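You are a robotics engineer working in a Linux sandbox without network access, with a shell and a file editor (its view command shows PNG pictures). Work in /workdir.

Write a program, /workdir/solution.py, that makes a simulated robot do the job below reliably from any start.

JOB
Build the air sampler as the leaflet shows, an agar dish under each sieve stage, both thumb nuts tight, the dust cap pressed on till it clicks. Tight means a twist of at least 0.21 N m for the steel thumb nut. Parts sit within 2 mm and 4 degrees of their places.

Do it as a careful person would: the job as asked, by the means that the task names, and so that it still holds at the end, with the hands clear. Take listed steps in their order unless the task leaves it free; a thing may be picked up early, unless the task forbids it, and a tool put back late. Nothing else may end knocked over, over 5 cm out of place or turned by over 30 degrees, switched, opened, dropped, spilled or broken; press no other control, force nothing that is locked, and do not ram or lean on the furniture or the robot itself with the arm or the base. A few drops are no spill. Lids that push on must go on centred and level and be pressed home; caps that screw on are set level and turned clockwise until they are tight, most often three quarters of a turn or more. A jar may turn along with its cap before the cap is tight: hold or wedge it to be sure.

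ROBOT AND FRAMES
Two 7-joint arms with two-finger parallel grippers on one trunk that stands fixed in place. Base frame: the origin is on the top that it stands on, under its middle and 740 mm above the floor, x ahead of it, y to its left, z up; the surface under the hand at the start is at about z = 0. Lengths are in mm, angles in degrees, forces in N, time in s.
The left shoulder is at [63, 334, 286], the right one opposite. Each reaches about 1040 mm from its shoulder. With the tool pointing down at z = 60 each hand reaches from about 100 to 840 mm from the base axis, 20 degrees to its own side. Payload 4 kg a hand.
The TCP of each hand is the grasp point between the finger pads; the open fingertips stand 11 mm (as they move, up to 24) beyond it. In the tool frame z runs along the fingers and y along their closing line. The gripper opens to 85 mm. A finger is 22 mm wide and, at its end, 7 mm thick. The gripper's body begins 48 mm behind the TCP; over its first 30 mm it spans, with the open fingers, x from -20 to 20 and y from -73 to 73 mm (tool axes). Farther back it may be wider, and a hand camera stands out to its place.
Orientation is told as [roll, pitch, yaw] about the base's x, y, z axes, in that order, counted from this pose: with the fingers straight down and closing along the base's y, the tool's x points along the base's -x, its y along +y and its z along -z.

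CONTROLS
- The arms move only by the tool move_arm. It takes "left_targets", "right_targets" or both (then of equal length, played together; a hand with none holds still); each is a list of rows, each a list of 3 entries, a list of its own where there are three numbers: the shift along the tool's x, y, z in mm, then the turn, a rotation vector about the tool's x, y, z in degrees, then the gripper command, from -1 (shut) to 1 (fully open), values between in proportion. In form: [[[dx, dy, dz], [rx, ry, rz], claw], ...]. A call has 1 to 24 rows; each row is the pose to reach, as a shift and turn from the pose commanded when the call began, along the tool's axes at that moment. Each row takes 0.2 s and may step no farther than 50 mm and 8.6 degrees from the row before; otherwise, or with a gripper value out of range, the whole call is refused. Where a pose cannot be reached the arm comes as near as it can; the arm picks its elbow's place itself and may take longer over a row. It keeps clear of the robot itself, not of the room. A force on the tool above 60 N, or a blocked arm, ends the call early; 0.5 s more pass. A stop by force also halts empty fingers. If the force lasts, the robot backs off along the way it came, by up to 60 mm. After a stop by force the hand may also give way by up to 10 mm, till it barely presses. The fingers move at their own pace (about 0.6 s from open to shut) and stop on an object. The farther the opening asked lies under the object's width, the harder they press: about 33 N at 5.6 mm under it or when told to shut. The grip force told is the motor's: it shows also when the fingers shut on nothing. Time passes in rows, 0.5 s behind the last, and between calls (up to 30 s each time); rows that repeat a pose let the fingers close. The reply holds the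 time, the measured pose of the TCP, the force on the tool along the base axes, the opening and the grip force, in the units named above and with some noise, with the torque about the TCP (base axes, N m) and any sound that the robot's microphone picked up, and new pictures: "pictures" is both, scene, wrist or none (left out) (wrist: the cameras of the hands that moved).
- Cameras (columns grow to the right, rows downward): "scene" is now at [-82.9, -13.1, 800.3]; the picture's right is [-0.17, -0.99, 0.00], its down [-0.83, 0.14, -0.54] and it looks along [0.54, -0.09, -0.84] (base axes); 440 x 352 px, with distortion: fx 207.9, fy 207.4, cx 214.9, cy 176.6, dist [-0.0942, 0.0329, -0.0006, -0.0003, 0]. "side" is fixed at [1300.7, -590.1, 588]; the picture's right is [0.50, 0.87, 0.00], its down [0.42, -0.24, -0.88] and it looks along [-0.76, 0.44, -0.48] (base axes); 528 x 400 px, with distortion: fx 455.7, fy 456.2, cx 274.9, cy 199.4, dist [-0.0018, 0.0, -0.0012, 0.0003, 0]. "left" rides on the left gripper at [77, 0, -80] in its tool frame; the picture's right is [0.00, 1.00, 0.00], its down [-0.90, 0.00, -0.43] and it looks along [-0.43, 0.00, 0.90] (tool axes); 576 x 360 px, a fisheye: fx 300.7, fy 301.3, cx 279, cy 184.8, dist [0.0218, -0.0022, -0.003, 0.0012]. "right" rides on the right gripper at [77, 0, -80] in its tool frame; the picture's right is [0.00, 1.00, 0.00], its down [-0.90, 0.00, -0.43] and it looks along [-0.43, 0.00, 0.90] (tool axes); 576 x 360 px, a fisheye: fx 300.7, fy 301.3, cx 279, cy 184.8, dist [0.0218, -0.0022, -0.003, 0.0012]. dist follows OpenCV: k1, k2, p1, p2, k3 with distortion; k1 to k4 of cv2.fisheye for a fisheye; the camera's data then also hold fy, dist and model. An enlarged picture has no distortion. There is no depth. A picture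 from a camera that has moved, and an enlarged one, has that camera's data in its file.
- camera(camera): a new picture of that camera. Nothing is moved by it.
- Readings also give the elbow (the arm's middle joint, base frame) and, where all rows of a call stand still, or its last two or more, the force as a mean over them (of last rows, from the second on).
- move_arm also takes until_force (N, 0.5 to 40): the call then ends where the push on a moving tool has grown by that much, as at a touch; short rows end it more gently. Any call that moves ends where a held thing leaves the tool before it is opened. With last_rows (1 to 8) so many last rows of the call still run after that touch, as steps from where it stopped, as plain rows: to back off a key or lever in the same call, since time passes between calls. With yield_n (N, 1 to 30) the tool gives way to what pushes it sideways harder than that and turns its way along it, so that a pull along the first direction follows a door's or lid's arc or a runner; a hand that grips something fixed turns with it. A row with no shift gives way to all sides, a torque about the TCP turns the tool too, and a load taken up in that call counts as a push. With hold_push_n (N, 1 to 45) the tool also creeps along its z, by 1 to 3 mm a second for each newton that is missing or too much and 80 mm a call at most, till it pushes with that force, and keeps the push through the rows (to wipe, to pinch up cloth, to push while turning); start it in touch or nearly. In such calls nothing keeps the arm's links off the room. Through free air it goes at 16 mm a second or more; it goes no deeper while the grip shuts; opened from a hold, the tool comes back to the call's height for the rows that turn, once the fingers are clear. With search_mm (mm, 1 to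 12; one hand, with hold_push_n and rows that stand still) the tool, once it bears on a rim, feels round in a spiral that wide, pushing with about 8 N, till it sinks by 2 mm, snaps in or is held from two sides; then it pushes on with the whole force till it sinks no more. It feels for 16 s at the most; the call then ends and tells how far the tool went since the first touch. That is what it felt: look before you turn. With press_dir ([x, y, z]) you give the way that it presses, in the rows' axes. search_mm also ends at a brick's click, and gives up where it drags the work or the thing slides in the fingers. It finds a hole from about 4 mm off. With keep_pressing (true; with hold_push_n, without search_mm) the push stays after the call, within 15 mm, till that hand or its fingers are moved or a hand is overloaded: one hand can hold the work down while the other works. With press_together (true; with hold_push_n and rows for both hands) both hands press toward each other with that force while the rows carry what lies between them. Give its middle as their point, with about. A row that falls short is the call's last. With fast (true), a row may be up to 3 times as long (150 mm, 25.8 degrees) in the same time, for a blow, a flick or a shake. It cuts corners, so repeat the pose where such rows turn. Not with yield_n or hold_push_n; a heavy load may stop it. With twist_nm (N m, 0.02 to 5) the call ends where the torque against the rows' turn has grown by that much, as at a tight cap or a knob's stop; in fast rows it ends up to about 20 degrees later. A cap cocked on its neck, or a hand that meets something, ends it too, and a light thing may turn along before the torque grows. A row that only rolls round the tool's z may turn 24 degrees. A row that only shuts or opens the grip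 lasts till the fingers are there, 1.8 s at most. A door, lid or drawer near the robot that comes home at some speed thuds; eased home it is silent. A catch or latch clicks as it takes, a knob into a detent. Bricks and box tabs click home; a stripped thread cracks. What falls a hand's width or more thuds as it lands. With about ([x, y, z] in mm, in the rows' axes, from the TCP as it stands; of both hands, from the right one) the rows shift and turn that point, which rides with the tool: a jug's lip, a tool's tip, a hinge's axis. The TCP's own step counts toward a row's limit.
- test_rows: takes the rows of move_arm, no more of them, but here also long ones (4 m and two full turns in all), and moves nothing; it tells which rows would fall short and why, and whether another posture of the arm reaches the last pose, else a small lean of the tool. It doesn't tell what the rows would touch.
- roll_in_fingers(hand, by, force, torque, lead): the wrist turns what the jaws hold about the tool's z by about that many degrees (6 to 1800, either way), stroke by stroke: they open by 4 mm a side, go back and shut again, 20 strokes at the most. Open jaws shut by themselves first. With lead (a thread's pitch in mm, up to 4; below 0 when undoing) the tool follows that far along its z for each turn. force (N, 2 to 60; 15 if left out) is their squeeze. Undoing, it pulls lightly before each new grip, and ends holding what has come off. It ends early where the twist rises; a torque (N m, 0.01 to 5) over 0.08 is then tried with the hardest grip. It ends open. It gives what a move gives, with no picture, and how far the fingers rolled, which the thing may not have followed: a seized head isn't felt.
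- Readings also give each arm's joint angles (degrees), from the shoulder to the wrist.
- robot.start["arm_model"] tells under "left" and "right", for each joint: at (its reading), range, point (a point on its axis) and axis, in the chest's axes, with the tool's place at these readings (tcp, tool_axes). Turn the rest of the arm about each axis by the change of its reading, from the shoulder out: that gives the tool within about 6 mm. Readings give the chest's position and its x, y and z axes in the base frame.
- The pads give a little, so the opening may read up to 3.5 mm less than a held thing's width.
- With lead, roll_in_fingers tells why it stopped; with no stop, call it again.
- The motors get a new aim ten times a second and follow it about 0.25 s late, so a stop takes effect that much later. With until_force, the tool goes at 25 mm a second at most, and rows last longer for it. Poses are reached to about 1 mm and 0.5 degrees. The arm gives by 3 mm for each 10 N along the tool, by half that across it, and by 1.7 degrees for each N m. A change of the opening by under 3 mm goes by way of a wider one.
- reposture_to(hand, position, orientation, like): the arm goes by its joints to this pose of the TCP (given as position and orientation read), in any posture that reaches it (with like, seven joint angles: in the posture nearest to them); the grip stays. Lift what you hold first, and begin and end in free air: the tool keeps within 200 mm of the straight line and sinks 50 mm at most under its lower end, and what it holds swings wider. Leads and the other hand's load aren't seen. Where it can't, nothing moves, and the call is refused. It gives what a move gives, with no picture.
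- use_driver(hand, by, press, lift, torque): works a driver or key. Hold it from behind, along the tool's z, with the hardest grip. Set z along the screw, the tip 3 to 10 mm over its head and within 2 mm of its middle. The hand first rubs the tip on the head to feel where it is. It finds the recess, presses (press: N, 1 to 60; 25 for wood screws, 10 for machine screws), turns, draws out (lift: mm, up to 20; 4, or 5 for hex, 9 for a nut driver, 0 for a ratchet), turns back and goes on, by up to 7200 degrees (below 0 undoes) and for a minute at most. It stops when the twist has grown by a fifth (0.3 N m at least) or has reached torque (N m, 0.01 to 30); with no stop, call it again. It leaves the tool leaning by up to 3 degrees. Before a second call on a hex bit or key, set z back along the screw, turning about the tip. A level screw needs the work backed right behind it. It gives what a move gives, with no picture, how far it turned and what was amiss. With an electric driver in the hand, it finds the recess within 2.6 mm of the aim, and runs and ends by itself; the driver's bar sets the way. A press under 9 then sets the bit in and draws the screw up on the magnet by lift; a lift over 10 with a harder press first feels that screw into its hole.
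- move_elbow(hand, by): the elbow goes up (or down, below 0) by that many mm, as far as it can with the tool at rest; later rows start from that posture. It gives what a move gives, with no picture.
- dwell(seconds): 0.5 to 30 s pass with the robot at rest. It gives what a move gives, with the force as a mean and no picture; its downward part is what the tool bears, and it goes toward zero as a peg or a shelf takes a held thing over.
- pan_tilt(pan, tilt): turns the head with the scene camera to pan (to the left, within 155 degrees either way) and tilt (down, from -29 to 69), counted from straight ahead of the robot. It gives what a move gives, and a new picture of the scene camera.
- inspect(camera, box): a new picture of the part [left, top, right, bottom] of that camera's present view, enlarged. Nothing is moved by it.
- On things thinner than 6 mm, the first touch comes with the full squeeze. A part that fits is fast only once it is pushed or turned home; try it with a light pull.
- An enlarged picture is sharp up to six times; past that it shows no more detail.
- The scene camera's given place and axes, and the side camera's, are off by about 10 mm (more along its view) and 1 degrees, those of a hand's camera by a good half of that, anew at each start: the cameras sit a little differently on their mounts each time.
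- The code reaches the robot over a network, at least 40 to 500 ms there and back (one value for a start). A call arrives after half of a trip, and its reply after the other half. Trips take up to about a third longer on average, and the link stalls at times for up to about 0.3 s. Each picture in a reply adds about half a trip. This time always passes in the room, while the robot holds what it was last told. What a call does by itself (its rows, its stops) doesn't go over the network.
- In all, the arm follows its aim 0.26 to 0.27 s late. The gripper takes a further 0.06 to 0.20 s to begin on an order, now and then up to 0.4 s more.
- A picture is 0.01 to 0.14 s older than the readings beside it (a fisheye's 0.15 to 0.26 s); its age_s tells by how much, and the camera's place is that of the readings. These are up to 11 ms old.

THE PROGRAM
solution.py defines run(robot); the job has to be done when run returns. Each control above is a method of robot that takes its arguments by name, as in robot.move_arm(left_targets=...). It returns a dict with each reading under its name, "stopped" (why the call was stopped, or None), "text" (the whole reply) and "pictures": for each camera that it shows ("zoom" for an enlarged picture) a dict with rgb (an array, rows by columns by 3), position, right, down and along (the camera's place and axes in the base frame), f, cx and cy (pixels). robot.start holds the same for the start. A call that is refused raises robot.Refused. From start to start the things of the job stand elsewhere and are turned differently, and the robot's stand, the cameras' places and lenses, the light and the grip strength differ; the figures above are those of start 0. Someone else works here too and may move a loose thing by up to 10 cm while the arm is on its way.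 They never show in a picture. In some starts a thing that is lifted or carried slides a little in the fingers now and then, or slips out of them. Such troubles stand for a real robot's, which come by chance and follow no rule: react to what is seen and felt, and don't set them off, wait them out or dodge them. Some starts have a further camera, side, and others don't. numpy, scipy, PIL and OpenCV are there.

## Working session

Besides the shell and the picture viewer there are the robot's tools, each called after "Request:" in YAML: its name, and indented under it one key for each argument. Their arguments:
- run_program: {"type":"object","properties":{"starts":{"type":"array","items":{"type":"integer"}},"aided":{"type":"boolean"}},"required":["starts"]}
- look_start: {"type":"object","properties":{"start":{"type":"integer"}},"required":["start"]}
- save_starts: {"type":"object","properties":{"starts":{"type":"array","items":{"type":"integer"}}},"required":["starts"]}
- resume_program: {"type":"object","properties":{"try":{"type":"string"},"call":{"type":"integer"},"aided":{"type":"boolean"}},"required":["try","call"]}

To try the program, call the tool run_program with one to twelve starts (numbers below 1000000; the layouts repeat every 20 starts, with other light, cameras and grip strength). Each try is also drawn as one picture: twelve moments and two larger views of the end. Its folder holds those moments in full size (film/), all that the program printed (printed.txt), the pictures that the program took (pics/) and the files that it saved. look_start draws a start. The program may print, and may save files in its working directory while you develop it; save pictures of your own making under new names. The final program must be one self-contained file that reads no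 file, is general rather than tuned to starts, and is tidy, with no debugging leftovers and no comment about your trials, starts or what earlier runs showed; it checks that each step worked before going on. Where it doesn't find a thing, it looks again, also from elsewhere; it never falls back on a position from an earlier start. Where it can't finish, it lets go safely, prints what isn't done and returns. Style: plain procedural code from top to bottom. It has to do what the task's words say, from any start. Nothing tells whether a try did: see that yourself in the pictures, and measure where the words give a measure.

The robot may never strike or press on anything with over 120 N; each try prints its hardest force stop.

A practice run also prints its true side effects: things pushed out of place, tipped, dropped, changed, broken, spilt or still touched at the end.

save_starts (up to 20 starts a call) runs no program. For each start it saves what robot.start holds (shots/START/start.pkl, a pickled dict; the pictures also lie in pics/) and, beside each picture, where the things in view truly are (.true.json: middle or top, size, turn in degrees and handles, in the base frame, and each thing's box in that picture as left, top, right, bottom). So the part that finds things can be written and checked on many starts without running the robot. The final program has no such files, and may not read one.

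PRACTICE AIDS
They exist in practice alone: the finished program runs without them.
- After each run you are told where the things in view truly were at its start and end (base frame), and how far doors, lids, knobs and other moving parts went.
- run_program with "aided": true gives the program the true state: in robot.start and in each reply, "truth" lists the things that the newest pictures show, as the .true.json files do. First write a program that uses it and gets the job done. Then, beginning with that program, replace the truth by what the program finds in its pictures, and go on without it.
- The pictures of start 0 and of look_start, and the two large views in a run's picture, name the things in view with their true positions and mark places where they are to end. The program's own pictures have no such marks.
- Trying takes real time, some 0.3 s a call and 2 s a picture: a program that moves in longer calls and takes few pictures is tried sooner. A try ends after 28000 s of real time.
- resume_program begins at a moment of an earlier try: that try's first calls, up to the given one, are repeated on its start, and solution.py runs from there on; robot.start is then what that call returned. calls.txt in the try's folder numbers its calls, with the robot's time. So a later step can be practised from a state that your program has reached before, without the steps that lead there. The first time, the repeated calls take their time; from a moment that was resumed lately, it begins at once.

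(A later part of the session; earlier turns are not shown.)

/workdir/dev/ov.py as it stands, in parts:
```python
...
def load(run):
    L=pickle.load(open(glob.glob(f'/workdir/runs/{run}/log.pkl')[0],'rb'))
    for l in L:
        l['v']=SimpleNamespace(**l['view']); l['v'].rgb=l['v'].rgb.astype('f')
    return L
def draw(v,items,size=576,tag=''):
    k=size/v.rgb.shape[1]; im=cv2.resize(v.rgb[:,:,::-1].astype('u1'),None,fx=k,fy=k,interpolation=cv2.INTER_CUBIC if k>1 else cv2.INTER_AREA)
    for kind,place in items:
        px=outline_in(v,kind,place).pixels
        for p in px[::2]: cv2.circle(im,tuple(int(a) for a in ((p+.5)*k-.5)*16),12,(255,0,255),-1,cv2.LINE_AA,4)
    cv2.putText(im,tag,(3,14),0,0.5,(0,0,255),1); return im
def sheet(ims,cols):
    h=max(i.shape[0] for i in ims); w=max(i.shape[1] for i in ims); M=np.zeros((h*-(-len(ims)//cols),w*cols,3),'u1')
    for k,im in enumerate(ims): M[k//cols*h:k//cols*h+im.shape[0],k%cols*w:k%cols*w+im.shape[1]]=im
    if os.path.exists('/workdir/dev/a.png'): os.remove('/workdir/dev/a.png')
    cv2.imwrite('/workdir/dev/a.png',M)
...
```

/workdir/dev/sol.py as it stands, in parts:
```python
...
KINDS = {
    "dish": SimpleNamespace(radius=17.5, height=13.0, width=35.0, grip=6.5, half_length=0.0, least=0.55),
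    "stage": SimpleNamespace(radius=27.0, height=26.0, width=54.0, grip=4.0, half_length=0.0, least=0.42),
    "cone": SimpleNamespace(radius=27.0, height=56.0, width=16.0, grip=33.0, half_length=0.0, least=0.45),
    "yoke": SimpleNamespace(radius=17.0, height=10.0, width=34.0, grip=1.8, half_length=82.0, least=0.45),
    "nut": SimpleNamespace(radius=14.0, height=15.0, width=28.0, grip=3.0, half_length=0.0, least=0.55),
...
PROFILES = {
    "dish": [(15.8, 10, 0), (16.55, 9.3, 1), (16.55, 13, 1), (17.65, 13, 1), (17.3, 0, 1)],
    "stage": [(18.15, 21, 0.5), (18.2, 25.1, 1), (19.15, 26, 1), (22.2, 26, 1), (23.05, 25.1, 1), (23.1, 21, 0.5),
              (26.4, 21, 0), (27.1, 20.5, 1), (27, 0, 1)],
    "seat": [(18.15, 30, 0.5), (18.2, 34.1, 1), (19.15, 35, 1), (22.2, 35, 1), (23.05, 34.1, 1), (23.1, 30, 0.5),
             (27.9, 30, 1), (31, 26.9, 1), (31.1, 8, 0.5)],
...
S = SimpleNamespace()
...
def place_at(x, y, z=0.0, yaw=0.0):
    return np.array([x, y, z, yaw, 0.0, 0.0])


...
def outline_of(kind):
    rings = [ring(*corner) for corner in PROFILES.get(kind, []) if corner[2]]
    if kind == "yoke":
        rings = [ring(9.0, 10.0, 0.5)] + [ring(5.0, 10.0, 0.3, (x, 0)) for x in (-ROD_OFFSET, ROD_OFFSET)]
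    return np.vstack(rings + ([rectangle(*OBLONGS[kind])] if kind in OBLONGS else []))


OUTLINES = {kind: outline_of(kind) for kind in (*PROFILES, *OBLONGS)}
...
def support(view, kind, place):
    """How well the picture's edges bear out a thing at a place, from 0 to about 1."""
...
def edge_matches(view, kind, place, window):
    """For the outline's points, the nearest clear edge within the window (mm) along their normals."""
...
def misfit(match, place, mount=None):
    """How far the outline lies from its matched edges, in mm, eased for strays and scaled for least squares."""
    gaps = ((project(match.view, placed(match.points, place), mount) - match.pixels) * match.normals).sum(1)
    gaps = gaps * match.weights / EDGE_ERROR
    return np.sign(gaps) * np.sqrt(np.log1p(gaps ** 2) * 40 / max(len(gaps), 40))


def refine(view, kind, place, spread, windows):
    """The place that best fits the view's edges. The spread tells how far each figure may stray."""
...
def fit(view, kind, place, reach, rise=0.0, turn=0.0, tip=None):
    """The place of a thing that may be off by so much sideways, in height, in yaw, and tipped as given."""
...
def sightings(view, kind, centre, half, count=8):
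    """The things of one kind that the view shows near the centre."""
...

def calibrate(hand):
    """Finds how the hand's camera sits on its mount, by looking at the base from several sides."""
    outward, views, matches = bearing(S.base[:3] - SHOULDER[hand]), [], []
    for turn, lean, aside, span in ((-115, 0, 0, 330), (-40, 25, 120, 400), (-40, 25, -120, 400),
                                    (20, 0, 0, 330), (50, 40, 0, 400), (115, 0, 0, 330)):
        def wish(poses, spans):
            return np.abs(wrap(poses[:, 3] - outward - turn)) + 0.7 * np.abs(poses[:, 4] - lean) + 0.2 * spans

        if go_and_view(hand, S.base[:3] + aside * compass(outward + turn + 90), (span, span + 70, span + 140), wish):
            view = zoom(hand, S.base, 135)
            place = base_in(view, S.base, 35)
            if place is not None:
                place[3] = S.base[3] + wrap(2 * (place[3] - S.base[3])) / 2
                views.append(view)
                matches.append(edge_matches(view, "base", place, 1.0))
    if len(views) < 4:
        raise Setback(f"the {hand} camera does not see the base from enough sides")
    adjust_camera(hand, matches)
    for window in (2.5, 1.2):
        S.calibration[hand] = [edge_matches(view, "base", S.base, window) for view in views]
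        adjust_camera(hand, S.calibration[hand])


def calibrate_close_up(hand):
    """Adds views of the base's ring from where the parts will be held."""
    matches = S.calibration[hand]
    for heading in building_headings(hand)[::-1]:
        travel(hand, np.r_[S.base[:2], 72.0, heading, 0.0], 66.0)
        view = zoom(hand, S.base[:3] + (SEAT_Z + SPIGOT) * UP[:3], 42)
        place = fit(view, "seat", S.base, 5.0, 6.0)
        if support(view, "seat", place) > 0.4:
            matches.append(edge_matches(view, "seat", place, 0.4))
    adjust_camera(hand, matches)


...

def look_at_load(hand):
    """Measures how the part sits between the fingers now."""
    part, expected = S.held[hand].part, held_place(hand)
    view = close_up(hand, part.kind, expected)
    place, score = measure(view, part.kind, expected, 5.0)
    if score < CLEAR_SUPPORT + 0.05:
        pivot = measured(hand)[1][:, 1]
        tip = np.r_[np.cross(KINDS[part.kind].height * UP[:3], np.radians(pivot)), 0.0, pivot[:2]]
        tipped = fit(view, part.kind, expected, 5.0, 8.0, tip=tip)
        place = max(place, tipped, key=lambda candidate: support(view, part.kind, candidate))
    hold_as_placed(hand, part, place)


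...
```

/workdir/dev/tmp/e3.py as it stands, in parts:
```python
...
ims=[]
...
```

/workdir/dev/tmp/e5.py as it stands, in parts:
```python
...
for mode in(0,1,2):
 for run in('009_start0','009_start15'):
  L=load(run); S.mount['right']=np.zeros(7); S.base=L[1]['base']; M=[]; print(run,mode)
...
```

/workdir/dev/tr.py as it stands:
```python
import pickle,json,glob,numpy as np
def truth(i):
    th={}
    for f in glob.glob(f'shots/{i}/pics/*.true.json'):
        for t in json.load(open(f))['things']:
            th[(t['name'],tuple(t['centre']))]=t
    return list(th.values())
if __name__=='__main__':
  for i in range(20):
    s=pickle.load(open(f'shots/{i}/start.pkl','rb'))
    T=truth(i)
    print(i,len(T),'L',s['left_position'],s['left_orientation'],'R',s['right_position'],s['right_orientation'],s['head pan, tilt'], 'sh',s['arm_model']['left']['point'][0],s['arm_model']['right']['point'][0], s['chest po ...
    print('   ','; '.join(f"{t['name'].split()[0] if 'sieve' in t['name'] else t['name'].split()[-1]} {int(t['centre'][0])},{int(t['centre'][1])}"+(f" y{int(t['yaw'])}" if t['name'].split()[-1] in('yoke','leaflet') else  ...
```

Request:
run_program:
  starts: [15,0]
  aided: true

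```text
start 15: the program ran to its end; ended at 140 s after 42 calls; force stops 0; side effects: none; picture: runs/013_start15/film.png
truly, at the start (base frame, mm): agar dish middle [290.0, -350.0, 7.0], turned -149.0 degrees; blue sieve stage middle [151.0, -170.0, 13.0], turned -164.0 degrees; agar dish middle [324.0, -187.0, 7.0], turned 41.0 degrees; green sieve stage middle [396.0, 4.0, 13.0], turned 62.0 degrees; agar dish middle [587.0, -362.0, 7.0], turned -125.0 degrees; yellow sieve stage middle [33.0, -165.0, 13.0], turned -19.0 degrees; agar dish middle [365.0, -89.0, 7.0], turned 156.0 degrees; orange sieve stage middle [123.0, -64.0, 13.0], turned 123.0 degrees; agar dish middle [630.0, -211.0, 7.0], turned 39.0 degrees; red sieve stage middle [194.0, -346.0, 13.0], turned -54.0 degrees; inlet cone middle [532.0, -64.0, 28.0], turned 123.0 degrees; black yoke middle [667.0, -106.0, 5.0], turned 154.0 degrees; steel thumb nut middle [764.0, -364.0, 8.0], turned 22.0 degrees; steel thumb nut middle [867.0, -337.0, 8.0], turned -119.0 degrees; white dust cap middle [404.0, -323.0, 8.0], turned -18.0 degrees; sampler leaflet middle [473.0, 201.0, 133.0], turned 14.0 degrees
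truly, at the end (base frame, mm): agar dish middle [290.0, -350.0, 7.0], turned -149.0 degrees; blue sieve stage middle [151.0, -170.0, 13.0], turned -164.0 degrees; agar dish middle [324.0, -187.0, 7.0], turned 41.0 degrees; green sieve stage middle [396.0, 4.0, 13.0], turned 62.0 degrees; agar dish middle [587.0, -362.0, 7.0], turned -125.0 degrees; yellow sieve stage middle [33.0, -165.0, 13.0], turned -19.0 degrees; agar dish middle [365.0, -89.0, 7.0], turned 156.0 degrees; orange sieve stage middle [123.0, -64.0, 13.0], turned 123.0 degrees; agar dish middle [630.0, -211.0, 7.0], turned 39.0 degrees; red sieve stage middle [194.0, -346.0, 13.0], turned -54.0 degrees; inlet cone middle [532.0, -64.0, 28.0], turned 123.0 degrees; black yoke middle [667.0, -106.0, 5.0], turned 154.0 degrees; steel thumb nut middle [764.0, -364.0, 8.0], turned 22.0 degrees; steel thumb nut middle [867.0, -337.0, 8.0], turned -119.0 degrees; white dust cap middle [404.0, -323.0, 8.0], turned -18.0 degrees; sampler leaflet middle [473.0, 201.0, 133.0], turned 14.0 degrees
 t140 stock right [ 323. -186.] 125 16 missing 
Traceback (most recent call last):
  File "solution.py", line 1472, in run
    fetch_and_fit(name); checkpoint(name)
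    ~~~~~~~~~~~~~^^^^^^
  File "solution.py", line 1373, in fetch_and_fit
    hand = pick_up(part)
  File "solution.py", line 1436, in g
    o=f(*a,**k); after(o,*a,**k); return o
  File "solution.py", line 1203, in pick_up
    raise Moved(f"the {part.name} is not where it was")
<run_path>.Moved: the dish is not where it was
cpu 51

start 0: the program ran to its end; ended at 718 s after 281 calls; force stops 0; side effects: none; picture: runs/013_start0/film.png
truly, at the start (base frame, mm): agar dish middle [376.0, -269.0, 7.0], turned 4.0 degrees; blue sieve stage middle [382.0, -169.0, 13.0], turned 137.0 degrees; agar dish middle [818.0, -157.0, 7.0], turned -12.0 degrees; green sieve stage middle [285.0, -156.0, 13.0], turned 27.0 degrees; agar dish middle [704.0, -190.0, 7.0], turned -173.0 degrees; yellow sieve stage middle [236.0, -319.0, 13.0], turned 104.0 degrees; agar dish middle [933.0, -51.0, 7.0], turned -35.0 degrees; orange sieve stage middle [117.0, -169.0, 13.0], turned -142.0 degrees; agar dish middle [728.0, -389.0, 7.0], turned -9.0 degrees; red sieve stage middle [552.0, -79.0, 13.0], turned -76.0 degrees; inlet cone middle [542.0, -282.0, 28.0], turned -34.0 degrees; black yoke middle [811.0, 42.0, 5.0], turned -85.0 degrees; steel thumb nut middle [714.0, -127.0, 8.0], turned -48.0 degrees; steel thumb nut middle [848.0, -316.0, 8.0], turned -48.0 degrees; white dust cap middle [736.0, -277.0, 8.0], turned -37.0 degrees; sampler leaflet middle [405.0, 120.0, 133.0], turned 13.0 degrees
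truly, at the end (base frame, mm): agar dish middle [551.0, -185.0, 58.0], turned 34.0 degrees; blue sieve stage middle [551.0, -185.0, 43.0], turned 137.0 degrees; agar dish middle [552.0, -185.0, 79.0], turned 14.0 degrees; green sieve stage middle [551.0, -185.0, 64.0], turned 27.0 degrees; agar dish middle [549.0, -186.0, 37.0], turned -176.0 degrees; yellow sieve stage middle [551.0, -186.0, 85.0], turned 130.0 degrees; agar dish middle [553.0, -186.0, 121.0], turned -31.0 degrees; orange sieve stage middle [552.0, -186.0, 106.0], turned 174.0 degrees; agar dish middle [552.0, -186.0, 100.0], turned 41.0 degrees; red sieve stage middle [552.0, -79.0, 13.0], turned -76.0 degrees; inlet cone middle [542.0, -282.0, 28.0], turned -34.0 degrees; black yoke middle [811.0, 42.0, 5.0], turned -85.0 degrees; steel thumb nut middle [714.0, -127.0, 8.0], turned -48.0 degrees; steel thumb nut middle [848.0, -316.0, 8.0], turned -48.0 degrees; white dust cap middle [736.0, -277.0, 8.0], turned -37.0 degrees; sampler leaflet middle [405.0, 120.0, 133.0], turned 13.0 degrees
     0.  ] sup 0.13 true- [7.12 0.12 0.   0.  ]
Traceback (most recent call last):
  File "solution.py", line 1472, in run
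    fetch_and_fit(name); checkpoint(name)
    ~~~~~~~~~~~~~^^^^^^
  File "solution.py", line 1373, in fetch_and_fit
    hand = pick_up(part)
  File "solution.py", line 1436, in g
    o=f(*a,**k); after(o,*a,**k); return o
  File "solution.py", line 1207, in pick_up
    raise Moved(f"the {part.name} is not where it was")
<run_path>.Moved: the red is not where it was
cpu 151
```

```bash
cd /workdir; cat > dev/sh.sh <<'E'
#!/bin/bash
# compact log
grep -v -E "settle err|stock .* 125|move_elbow|'until_force': 7.0} stop:  p" /workdir/runs/$1/printed.txt | sed -E 's/ +/ /g; s/\[ /[/g; s/ \]/]/g; s/stop: stopped in row [0-9]+ \((left|right) hand\): the force on the tool changed[^[]*p \[/STOP [/; s/move_arm //; s/until_force/uf/' | cut -c1-${2:-150}
E
chmod +x dev/sh.sh; dev/sh.sh 013_start15; dev/sh.sh 013_start0 | tail -22
```

```text
#4 t17 leaflet [474. 90. 15.]
#6 t22 base [458.57 -189.36 0. -0.63]
#20 t62 calib right 6 [-5.78 0.64 7.22 -0.44 -0.25 -0.85 0.26] [450.19 -185.31 0.17 0.19]
#28 t85 calib2 right 9 [-4.86 -0.15 7.79 -0.57 -0.38 -0.89 0.11] [450.18 -185.38 0.07 0.22]
#30 t91 leaflet [492. 114. 12.5]
#32 t96 stock right [360. -90.] 290 9 missing ['dish', 'nut', 'red', 'yellow', 'yoke']
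#34 t104 stock right [360. -400.] 290 11 missing ['nut', 'yellow', 'yoke']
#36 t113 stock right [680. -90.] 290 13 missing ['nut', 'yellow']
#38 t121 stock right [680. -400.] 290 14 missing ['yellow']
#40 t131 stock right [40. -90.] 290 16 missing []
#40 t131 CHECKPOINT prepared
#41 t140 APPROACH dish right [323. -186. 30. 150. 0.] open 43 skew 0 merit 5.8
Traceback (most recent call last):
 File "solution.py", line 1472, in run
 fetch_and_fit(name); checkpoint(name)
 ~~~~~~~~~~~~~^^^^^^
 File "solution.py", line 1373, in fetch_and_fit
 hand = pick_up(part)
 File "solution.py", line 1436, in g
 o=f(*a,**k); after(o,*a,**k); return o
 File "solution.py", line 1203, in pick_up
 raise Moved(f"the {part.name} is not where it was")
<run_path>.Moved: the dish is not where it was
cpu 51 
#259 t673 APPROACH dish right [449. -50. 30. 50. 0.] open 51 skew 0 merit 37.0
#262 t679 locate dish True [449.33 -49.8 0. 0.] sup 0.78 true- [-0.33 -0.2 0.5 0.]
#267 t690 picked [-1. 0. 30.1] w 35.3 f 31.9
#269 t694 load [-0.92 0.33 30.1] up [-0. 0.1] sup 0.7 true- [-0.07 0.16 0.9 0.]
 #272 t702.9 {'uf': 9.0} stop: p [553.0, -185.0, 143.9] F [-0.5, -0.2, 7.6] T [0.03, 0.03, 0.01] w 35.3 
#274 t705 lowered True off [0.55 -0.01 -0.11] seat [552.35 -185.8 114.]
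#277 t708 locate dish True [552.87 -185.5 114. -10.1] sup 0.75 true- [0.13 -0.5 0.5 0.]
#277 t708 CHECKPOINT dish
#278 t713 APPROACH red right [545. -79. 24. 30. 0.] open 70 skew 0 merit 20.7
#281 t718 locate red False [544.88 -79.12 0. 0.] sup 0.13 true- [7.12 0.12 0. 0.]
Traceback (most recent call last):
 File "solution.py", line 1472, in run
 fetch_and_fit(name); checkpoint(name)
 ~~~~~~~~~~~~~^^^^^^
 File "solution.py", line 1373, in fetch_and_fit
 hand = pick_up(part)
 File "solution.py", line 1436, in g
 o=f(*a,**k); after(o,*a,**k); return o
 File "solution.py", line 1207, in pick_up
 raise Moved(f"the {part.name} is not where it was")
<run_path>.Moved: the red is not where it was
cpu 151 
```

```bash
cd /workdir; ls -l --time-style=full-iso runs/013_start0/*.pkl | awk '{print $7,$9}' | sort | cut -c1-8,19-; dev/sh.sh 013_start0 | head -100 | grep -v -E "^ #.*stop: p|picked|CHECK" | cut -c1-130; uptime
```

```text
21:10:52 runs/013_start0/cp_44.pkl
21:13:39 runs/013_start0/cp_80.pkl
21:15:37 runs/013_start0/cp_99.pkl
21:16:57 runs/013_start0/cp_116.pkl
21:18:33 runs/013_start0/cp_132.pkl
21:20:39 runs/013_start0/cp_163.pkl
21:23:07 runs/013_start0/cp_194.pkl
21:24:24 runs/013_start0/cp_212.pkl
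21:26:48 runs/013_start0/cp_244.pkl
21:29:17 runs/013_start0/cp_277.pkl
21:29:37 runs/013_start0/log.pkl
#4 t17 leaflet [408. 36. 12.5]
#6 t22 base [551.25 -196.93 0. -0.72]
#20 t63 calib right 6 [-5.78 -1.53 6.8 0.32 -0.52 -0.86 0.03] [549.95 -185.76 -0.45 0.14]
#27 t84 calib2 right 9 [-6.38 -2.9 6.54 0.11 -0.43 -0.85 0.18] [549.9 -185.8 -0.78 0.13]
#29 t91 leaflet [426. 30. 12.5]
#31 t96 stock right [680. -90.] 290 10 missing ['dish', 'green', 'orange', 'yellow']
#33 t104 stock right [360. -90.] 290 14 missing ['dish', 'orange']
#35 t113 stock right [680. -400.] 290 14 missing ['dish', 'orange']
#37 t121 stock right [360. -400.] 290 14 missing ['dish', 'orange']
#39 t131 stock right [980. -90.] 290 14 missing ['dish', 'orange']
#41 t139 stock right [980. -400.] 290 15 missing ['orange']
#44 t153 stock right [40. -90.] 290 16 missing []
#46 t165 APPROACH dish right [704. -192. 31. 40. 8.] open 51 skew 0 merit 30.8
#49 t170 locate dish True [704.14 -190.64 0. 0.] sup 0.8 true- [-0.14 0.64 0.5 0.]
#55 t184 load [-3.66 0.34 30.89] up [8.07 0.1] sup 0.7 true- [-0.55 0.27 0.3 0.]
 #57 t189.1 {'uf': 3.0} STOP [399.2, -75.9, 31.0] F [-0.5, 0.3, 0.4] T [0.04, 0.05, 0.02] w 34.4 {'stopped in row 10 (right hand)'
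#60 t195 APPROACH dish right [400. -76. 30. 40. 0.] open 51 skew 0 merit 40.8
#63 t200 locate dish True [400.2 -75.66 0. 0.] sup 0.8 true- [-0.2 0.66 0.5 0.]
#71 t220 load [0.57 0.58 29.4] up [0.2 -0.2] sup 0.7 true- [-0.59 0.81 -0.3 0.]
 #77 t240.1 {'uf': 9.0} STOP [549.2, -185.9, 59.6] F [0.1, 0.5, 0.3] T [0.0, 0.01, 0.01] w 35.1 {'stopped in row 15 (right hand)':
#77 t240 lowered True off [-0.06 -0.13 0.19] seat [549.9 -185.8 30.]
#80 t243 locate dish True [549.68 -185.76 30. -0.] sup 0.76 true- [-0.68 -0.24 0.5 0.]
#81 t248 APPROACH blue right [383. -168. 24. 40. 0.] open 70 skew 0 merit 36.2
#84 t253 locate blue True [382.79 -168.47 0. 0.] sup 0.51 true- [-0.79 -0.53 0. 0.]
#90 t266 load [0.23 0.39 26.11] up [0.26 0.15] sup 0.59 true- [0.44 0.89 1.71 0.]
 #96 t293.9 {'uf': 9.0} STOP [549.3, -185.1, 54.9] F [-0.7, 0.0, 0.5] T [-0.02, -0.04, -0.01] w 53.6 {'stopped in row 23 (right ha
#96 t294 lowered True off [-0.14 0.51 -1.21] seat [549.9 -185.8 30.]
#99 t297 locate blue True [551.18 -184.81 30. -0.] sup 0.55 true- [-1.18 -0.19 0. 0.]
#100 t302 APPROACH dish right [376. -269. 30. 10. 0.] open 51 skew 0 merit 40.9
#103 t308 locate dish True [376.4 -269.48 0. 0.] sup 0.81 true- [-0.4 0.48 0.5 0.]
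#109 t321 load [-1.46 0.46 31.2] up [-0.1 -0.] sup 0.72 true- [-0.38 0.59 -0.5 0.]
 #113 t333.6 {'uf': 9.0} STOP [552.0, -183.4, 82.3] F [-1.5, -0.5, 1.2] T [0.04, 0.0, 0.02] w 34.5 {'stopped in row 15 (right hand
#113 t334 lowered True off [0.47 0.66 0.1] seat [550.68 -185.31 51.]
#116 t337 locate dish True [550.96 -184.22 51. 29.8] sup 0.75 true- [0.04 0.22 0.5 0.]
#117 t342 APPROACH green right [286. -156. 24. 40. 0.] open 70 skew 0 merit 40.9
#120 t348 locate green True [285.54 -156.35 0. 0.] sup 0.53 true- [-0.54 0.35 0. 0.]
#127 t366 load [-0.75 0.41 26.61] up [0.17 0.21] sup 0.59 true- [0.37 1.19 0.91 0.]
 #129 t378.4 {'uf': 9.0} STOP [550.8, -185.9, 76.5] F [-0.1, -0.7, -0.1] T [0.03, -0.01, -0.01] w 53.3 {'stopped in row 23 (right 
#129 t378 lowered True off [-0.15 -1.42 -1.11] seat [550.68 -185.31 51.]
#132 t382 locate green True [551.7 -185.84 51. 0.5] sup 0.49 true- [-0.7 0.84 -21. 0.]
#133 t387 APPROACH dish right [817. -157. 32. 10. 16.] open 51 skew 0 merit 40.8
#136 t392 locate dish True [817.98 -157.38 0. 0.] sup 0.8 true- [0.02 0.38 0.5 0.]
#142 t406 load [-7.57 0.47 29.56] up [15.7 -0.1] sup 0.75 true- [-0.88 0.55 0.4 0.]
 #144 t410.6 {'uf': 3.0} STOP [398.6, -75.7, 30.7] F [-0.3, 0.2, 0.3] T [-0.05, 0.0, -0.01] w 35.1 {'stopped in row 10 (right hand
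#147 t417 APPROACH dish right [400. -76. 30. 40. 0.] open 51 skew 0 merit 40.8
#150 t422 locate dish True [400.22 -75.5 0. 0.] sup 0.8 true- [-0.22 0.5 0.5 0.]
#156 t434 load [0.59 0.65 30.4] up [0.1 0.] sup 0.71 true- [-0.2 0.51 0.2 0.]
 #160 t447.4 {'uf': 9.0} STOP [551.0, -184.8, 102.5] F [-0.5, 0.1, 2.2] T [-0.02, 0.04, -0.02] w 35.0 {'stopped in row 15 (right h
#160 t447 lowered True off [0.7 0.84 0.1] seat [551.2 -185.8 72.]
#163 t450 locate dish True [551.76 -184.97 72. 0.1] sup 0.75 true- [-0.76 -0.03 0.5 0.]
#164 t456 APPROACH yellow right [234. -317. 27. 0. -16.] open 70 skew 0 merit 40.8
#167 t462 locate yellow True [236.21 -319.76 0. 0.] sup 0.59 true- [-0.21 0.76 0. 0.]
#173 t475 load [6.88 0.65 27.16] up [-15.99 -0.29] sup 0.66 true- [0.58 1.46 1.2 0.]
 #175 t479.6 {'uf': 3.0} STOP [400.9, -73.6, 26.9] F [0.1, 0.4, 1.4] T [0.09, 0.0, 0.0] w 53.2 {'stopped in row 9 (right hand)': "
#178 t486 APPROACH yellow right [400. -75. 24. 50. 0.] open 70 skew 0 merit 40.2
#181 t491 locate yellow True [400.91 -73.29 0. 0.] sup 0.55 true- [0.09 -0.71 0. 0.]
#187 t505 load [-0.52 0.3 24.19] up [0.2 0.2] sup 0.54 true- [-0.4 -0.25 -0. 0.]
 #191 t519.0 {'uf': 9.0} STOP [551.8, -185.4, 96.3] F [-1.1, 0.3, 0.6] T [0.0, -0.03, -0.01] w 54.1 {'stopped in row 22 (right han
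#191 t519 lowered True off [0.38 -0.23 0.11] seat [551.2 -185.8 72.]
#194 t522 locate yellow True [552. -186.25 72. -9.9] sup 0.58 true- [-1. 0.25 -21. 0.]
#195 t527 APPROACH dish right [730. -389. 30. 350. 0.] open 51 skew 0 merit 40.7
#198 t533 locate dish True [728.84 -389.55 0. 0.] sup 0.79 true- [-0.84 0.55 0.5 0.]
#206 t553 load [0.1 0.1 30.1] up [-0.1 0.2] sup 0.74 true- [-0.21 0.42 0.1 0.]
 #209 t562.7 {'uf': 9.0} STOP [552.0, -186.4, 123.1] F [0.1, 0.4, 0.7] T [-0.03, 0.07, 0.03] w 35.4 {'stopped in row 15 (right han
#209 t563 lowered True off [0.68 -0.59 0.] seat [551.5 -185.8 93.]
#212 t566 locate dish True [552.28 -186.51 93. 50.1] sup 0.77 true- [-0.28 0.51 0.5 0.]
#213 t572 APPROACH orange right [116. -169. 27. 70. -16.] open 70 skew 0 merit 41.0
#216 t577 locate orange True [116.38 -170.02 -1.48 0.] sup 0.71 true- [0.62 1.02 1.48 0.]
#223 t594 load [8.31 0.83 25.59] up [-15.7 -0.1] sup 0.57 true- [0.83 1.38 1.38 0.]
 #225 t599.1 {'uf': 3.0} STOP [398.7, -74.5, 25.4] F [0.1, -0.4, 0.1] T [0.02, -0.02, 0.01] w 53.3 {'stopped in row 9 (right hand)
#228 t606 APPROACH orange right [400. -75. 24. 50. 0.] open 70 skew 0 merit 40.2
#231 t610 locate orange True [401.61 -73.2 0. 0.] sup 0.56 true- [-0.61 0.2 0. 0.]
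#237 t624 load [-0.64 0.55 25.54] up [0.3 -0.2] sup 0.63 true- [-0.2 0.61 0.84 0.]
#241 t634 lowered True off [0.2 -1.17 -1.34] seat [551.5 -185.8 93.]
#244 t637 locate orange True [552.85 -186.24 93. -10.1] sup 0.53 true- [-1.85 0.24 -21. 0.]
#245 t642 APPROACH dish right [927. -55. 31. 20. 40.] open 51 skew 0 merit 40.8
#248 t648 locate dish True [934.27 -51.95 -8.78 0.] sup 0.84 true- [-1.27 0.95 9.28 0.]
 21:31:07 up  2:51,  0 users,  load average: 0.16, 0.13, 0.16
```

```bash
cd /workdir; dev/sh.sh 013_start0 | sed -n '/#245/,/#259/p' | cut -c1-150;  cat > dev/tmp/e7.py <<'E'
import sys; sys.path.insert(0,'/workdir/dev')
from ov import *
L=load('013_start0'); ims=[]
for i,l in enumerate(L):
    if l['n'] in (246,248,260,279,281,84,99,132):
        v=l['v']; S.mount['right']=l['mount']
        if l['why']=='take_stock':
            ss=[s for k in KINDS for s in sightings(v,k,l['target'],125,3 if k=='yoke' else 7) if s.score>0.3]
            print(l['n'],[(s.name,s.place[:2].round(),round(s.score,2)) for s in ss],[(t['name'][:8],t['centre']) for t in l['truth'] if 'red' in t['name']])
            ims.append(draw(v,[(s.kind,s.place) for s in ss if s.score>.42],480,str(l['n'])))
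        else: ims.append(draw(v,[(l['kind'],l['place'])],480,str(l['n'])))
sheet(ims,4)
E
python3 dev/tmp/e7.py | sed 's/np.float64//g; s/array//g' | cut -c1-330
```

```text
#245 t642 APPROACH dish right [927. -55. 31. 20. 40.] open 51 skew 0 merit 40.8
#248 t648 locate dish True [934.27 -51.95 -8.78 0.] sup 0.84 true- [-1.27 0.95 9.28 0.]
#252 t656 picked [-16.4 0. 29.99] w 34.3 f 31.6
#254 t661 load [-11.36 0.66 23.52] up [37.06 -0.] sup 0.72 true- [-0.28 0.99 0.41 0.]
 #256 t666.2 {'uf': 3.0} STOP [443.5, -53.5, 24.9] F [-1.0, -0.2, -0.4] T [-0.01, -0.01, 0.0] w 34.3 {'stopped in row 10 (right hand)': "the force on 
#259 t673 APPROACH dish right [449. -50. 30. 50. 0.] open 51 skew 0 merit 37.0
246 [('dish', ([933., -52.]), (0.78))] [('red siev', [552.0, -79.0, 13.0])]
260 [('dish', ([449., -50.]), (0.76)), ('red', ([552., -78.]), (0.6))] [('red siev', [552.0, -79.0, 13.0])]
279 [('red', ([553., -79.]), (0.68))] [('red siev', [552.0, -79.0, 13.0])]
```

View /workdir/dev/a.png

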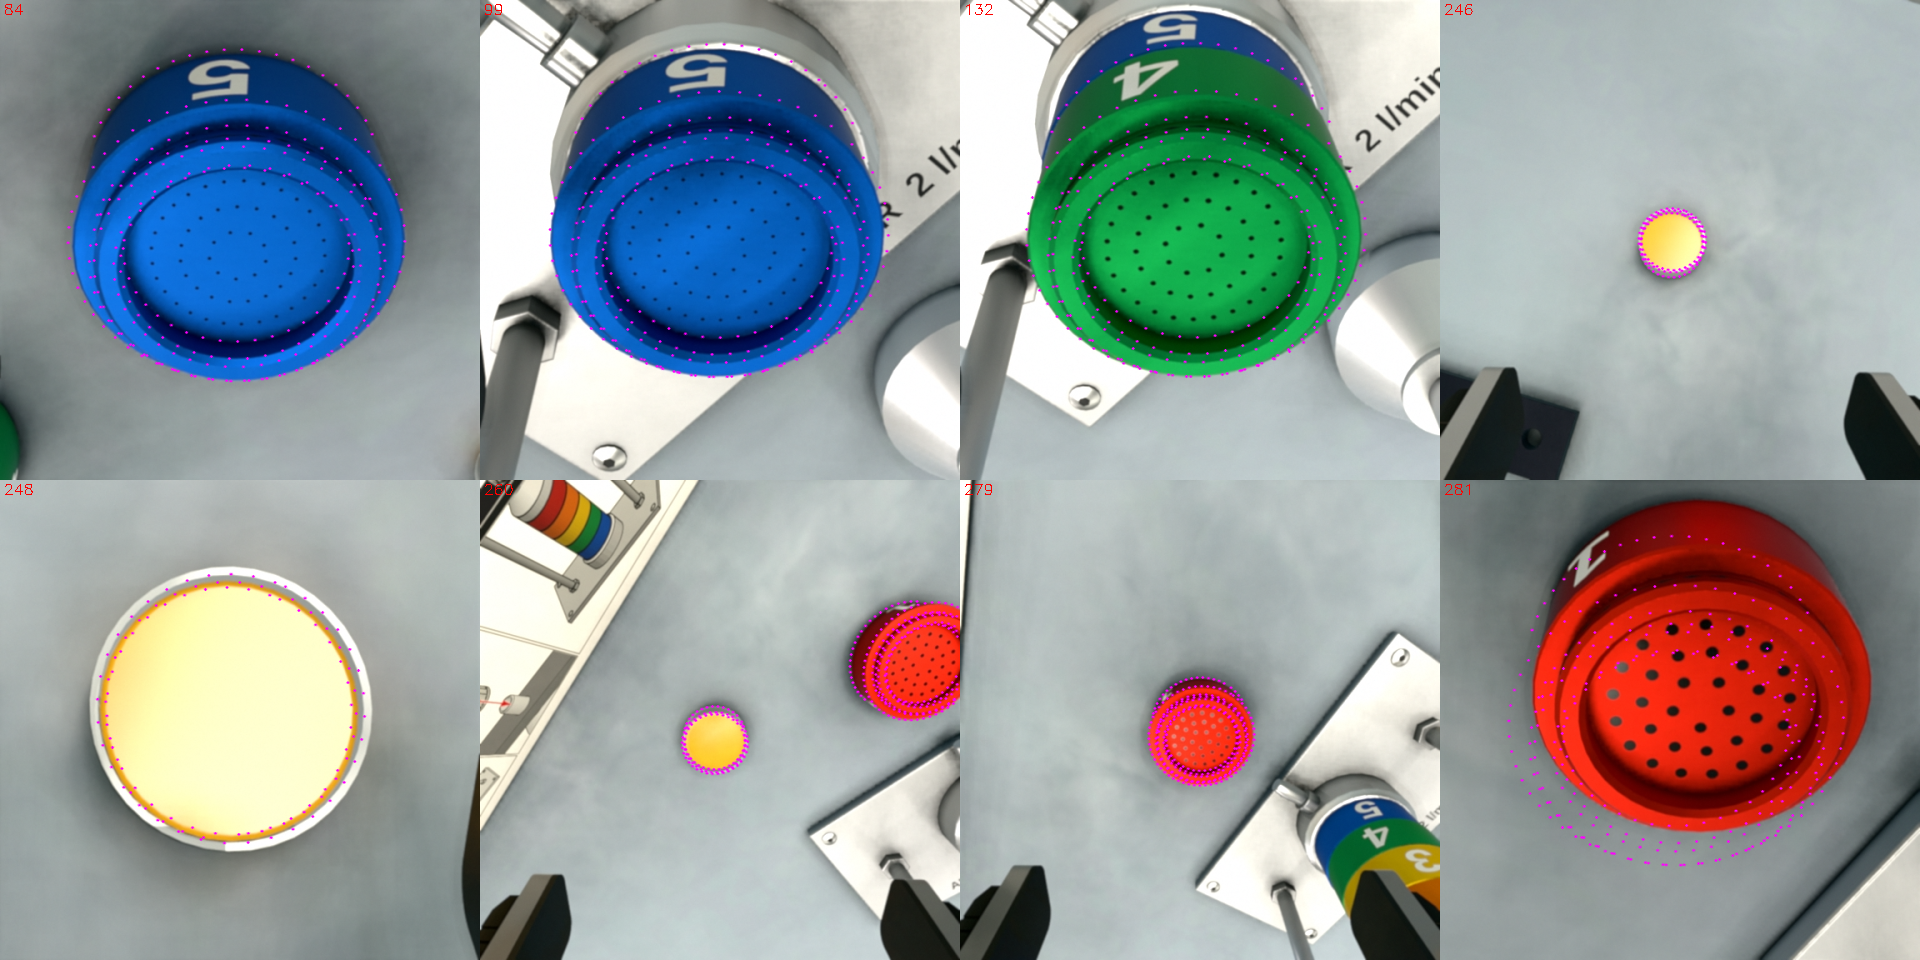

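```bash
cd /workdir; cat > dev/tmp/ba.py <<'E'
import sys; sys.path.insert(0,'/workdir/dev')
from ov import *
from scipy.sparse import lil_matrix
runs=sys.argv[1].split(','); kinds=sys.argv[2].split(',')
obs=[]; mounts={}; bases={}
for run in runs:
    st=run.split('start')[1]; L=load(run)
    good=[l for l in L if l['why'] in('locate','close_up','look_at_load')]
    mounts.setdefault(st,L[-1]['mount'].copy()); bases.setdefault(st,L[-1]['base'].copy()*[1,1,0,1,0,0])
    if run=='009_start15': mounts[st]=np.array([-4.86,-0.15,7.79,-0.57,-0.38,-0.89,0.11])
    S.mount['right']=mounts[st]
    for l in L:
        v=l['v']
        if v.camera!='right': continue
        if l['why']=='calibrate': obs.append(dict(st=st,v=v,kind='base',place=None))
        elif l['why']=='calibrate_close_up': obs.append(dict(st=st,v=v,kind='seat',place=None))
        elif 'kind' in l and l['kind'] in kinds and l.get('ok') is not None:
            p=l['place'].copy(); p[4:]=0
            p[2]=min([0,30,51,72,93,114,135,165,175],key=lambda z:abs(z-p[2]))
            p=fit(v,l['kind'],p,3.0)
            if support(v,l['kind'],p)>0.45: obs.append(dict(st=st,v=v,kind=l['kind'],place=p))
print(len(obs),[ (k,sum(o['kind']==k for o in obs)) for k in kinds])
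sts=list(mounts); P={k:np.array(PROFILES[k],float) for k in kinds}; P0={k:P[k].copy() for k in P}
for it,win in enumerate((0.5,0.4,0.35)):
    for o in obs:
        S.mount['right']=mounts[o['st']]; pl=o['place'] if o['place'] is not None else bases[o['st']]
        o['m']=m=edge_matches(o['v'],o['kind'],pl,1.2 if o['kind']=='base' else win)
        if o['kind'] in P:
            r=np.hypot(m.points[:,0],m.points[:,1]); m.idx=np.argmin(abs(r[:,None]-P[o['kind']][:,0])+abs(m.points[:,2:]-P[o['kind']][:,1]),1); m.dir=m.points[:,:2]/r[:,None]
    free=[o for o in obs if o['place'] is not None]
    x0=np.concatenate([np.r_[mounts[s],bases[s][[0,1,3]]] for s in sts]+[P[k][:,:2].ravel() for k in P]+[[0,0]]+[o['place'][:2] for o in free])
    nb=10*len(sts)+sum(2*len(P[k]) for k in P)+2
    def unpack(x):
        i=0
        for s in sts: mounts[s]=x[i:i+7]; bases[s]=place_at(x[i+7],x[i+8],0,x[i+9]); i+=10
        for k in P: n=len(P[k]); P[k][:,:2]=x[i:i+2*n].reshape(n,2); i+=2*n
        e=x[i:i+2]; i+=2
        for o in free: o['place'][:2]=x[i:i+2]; i+=2
        return e
    def res(x):
        e=unpack(x); out=[]
        for o in obs:
            m=SimpleNamespace(**vars(o['m']))
            if o['kind'] in P: q=P[o['kind']][m.idx]; m.points=np.c_[m.dir*q[:,:1],q[:,1]]
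            else:
                Q=m.points.copy(); Q[:,0]+=e[0]*np.sign(Q[:,0])*(abs(Q[:,0])>94.4); Q[:,1]+=e[0]*np.sign(Q[:,1])*(abs(Q[:,1])>49.4); Q[:,2]+=e[1]; m.points=Q
            out.append(misfit(m,o['place'] if o['place'] is not None else bases[o['st']],mounts[o['st']]))
        res.parts=out
        return np.concatenate(out+[((P[k]-P0[k])[:,:2]/[.5,.25]).ravel() for k in P]+[mounts[s]/[8,8,8,1,1,1,.3] for s in sts]+[e/.5])
    r=res(x0); J=lil_matrix((len(r),len(x0)),dtype=int); J[:,:nb]=1; i=0; j=nb
    for o,part in zip(obs,res.parts):
        if o['place'] is not None: J[i:i+len(part),j:j+2]=1; j+=2
        i+=len(part)
    sol_=least_squares(res,x0,jac_sparsity=J,x_scale='jac',max_nfev=12); e=unpack(sol_.x); res(sol_.x)
    for k in P: PROFILES[k][:]=[tuple(a) for a in P[k]]; OUTLINES[k]=outline_of(k)
    print(it,round(sol_.cost),e,[(s,mounts[s],bases[s][[0,1,3]]) for s in sts])
for k in P: print(k,[(round(float(a),2),round(float(b),2)) for a,b,_ in P[k]])
for k in kinds:
    sup=[];dz=[]
    for o in obs:
        if o['kind']==k:
            S.mount['right']=mounts[o['st']]; pl=o['place'] if o['place'] is not None else bases[o['st']]
            sup.append(support(o['v'],k,pl)); dz.append(refine(o['v'],k,pl,(3,3,3,0,0,0),(.4,.35))[2]-pl[2])
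    print(k,np.array(sup),np.array(dz))
E
time python3 dev/tmp/ba.py 013_start0,012_start15,013_start15,009_start0 seat,dish,stage | cut -c1-330
```

```text
67 [('seat', 12), ('dish', 19), ('stage', 12)]
0 474 [-0.05 -0.37] [('0', array([-6.26, -2.52,  7.27,  0.16, -0.46, -0.82, -0.06]), array([ 549.89, -185.83,    0.11])), ('15', array([-4.85, -0.5 ,  9.44, -0.61, -0.39, -0.84, -0.18]), array([ 450.18, -185.37,    0.16]))]
1 407 [-0.04 -0.34] [('0', array([-6.24, -2.37,  7.1 ,  0.19, -0.46, -0.82, -0.02]), array([ 549.9 , -185.83,    0.11])), ('15', array([-4.89, -0.44,  9.3 , -0.6 , -0.38, -0.84, -0.14]), array([ 450.2 , -185.36,    0.16]))]
2 364 [-0.04 -0.34] [('0', array([-6.24, -2.3 ,  7.05,  0.2 , -0.46, -0.82, -0.01]), array([ 549.91, -185.83,    0.11])), ('15', array([-4.93, -0.41,  9.23, -0.59, -0.38, -0.84, -0.13]), array([ 450.22, -185.36,    0.16]))]
seat [(18.52, 30.08), (18.06, 33.83), (19.01, 34.89), (22.0, 35.22), (23.01, 34.17), (22.8, 30.08), (27.71, 30.27), (30.76, 26.79), (30.83, 8.03)]
dish [(15.8, 10.0), (16.39, 9.19), (16.47, 12.78), (17.52, 12.77), (17.47, 0.42)]
stage [(18.07, 20.95), (18.06, 24.92), (18.97, 26.09), (21.78, 26.08), (22.78, 25.05), (22.79, 20.93), (26.4, 21.0), (26.7, 20.54), (26.69, -0.01)]
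seat [0.66 0.65 0.66 0.59 0.6  0.66 0.51 0.61 0.59 0.65 0.61 0.64] [-0.19  0.09 -0.15  0.25  0.5  -0.02 -0.38  0.24 -0.26 -0.17 -0.02 -0.57]
dish [0.87 0.87 0.8  0.85 0.77 0.86 0.86 0.81 0.83 0.83 0.82 0.86 0.78 0.86 0.83 0.87 0.76 0.84 0.8 ] [ 0.12 -0.06 -0.2  -0.21 -0.34 -0.   -0.12 -0.06  0.31  0.01  0.48  0.03 -0.26  0.04  0.36  0.16 -0.29 -0.24  0.04]
stage [0.69 0.69 0.65 0.68 0.71 0.77 0.76 0.72 0.76 0.74 0.72 0.66] [-0.12 -0.03  0.07 -0.08  0.09 -0.16 -0.05 -0.24 -0.12 -0.17 -0.02  0.1 ]
real	1m14.876s
user	1m25.659s
sys	0m1.796s
```

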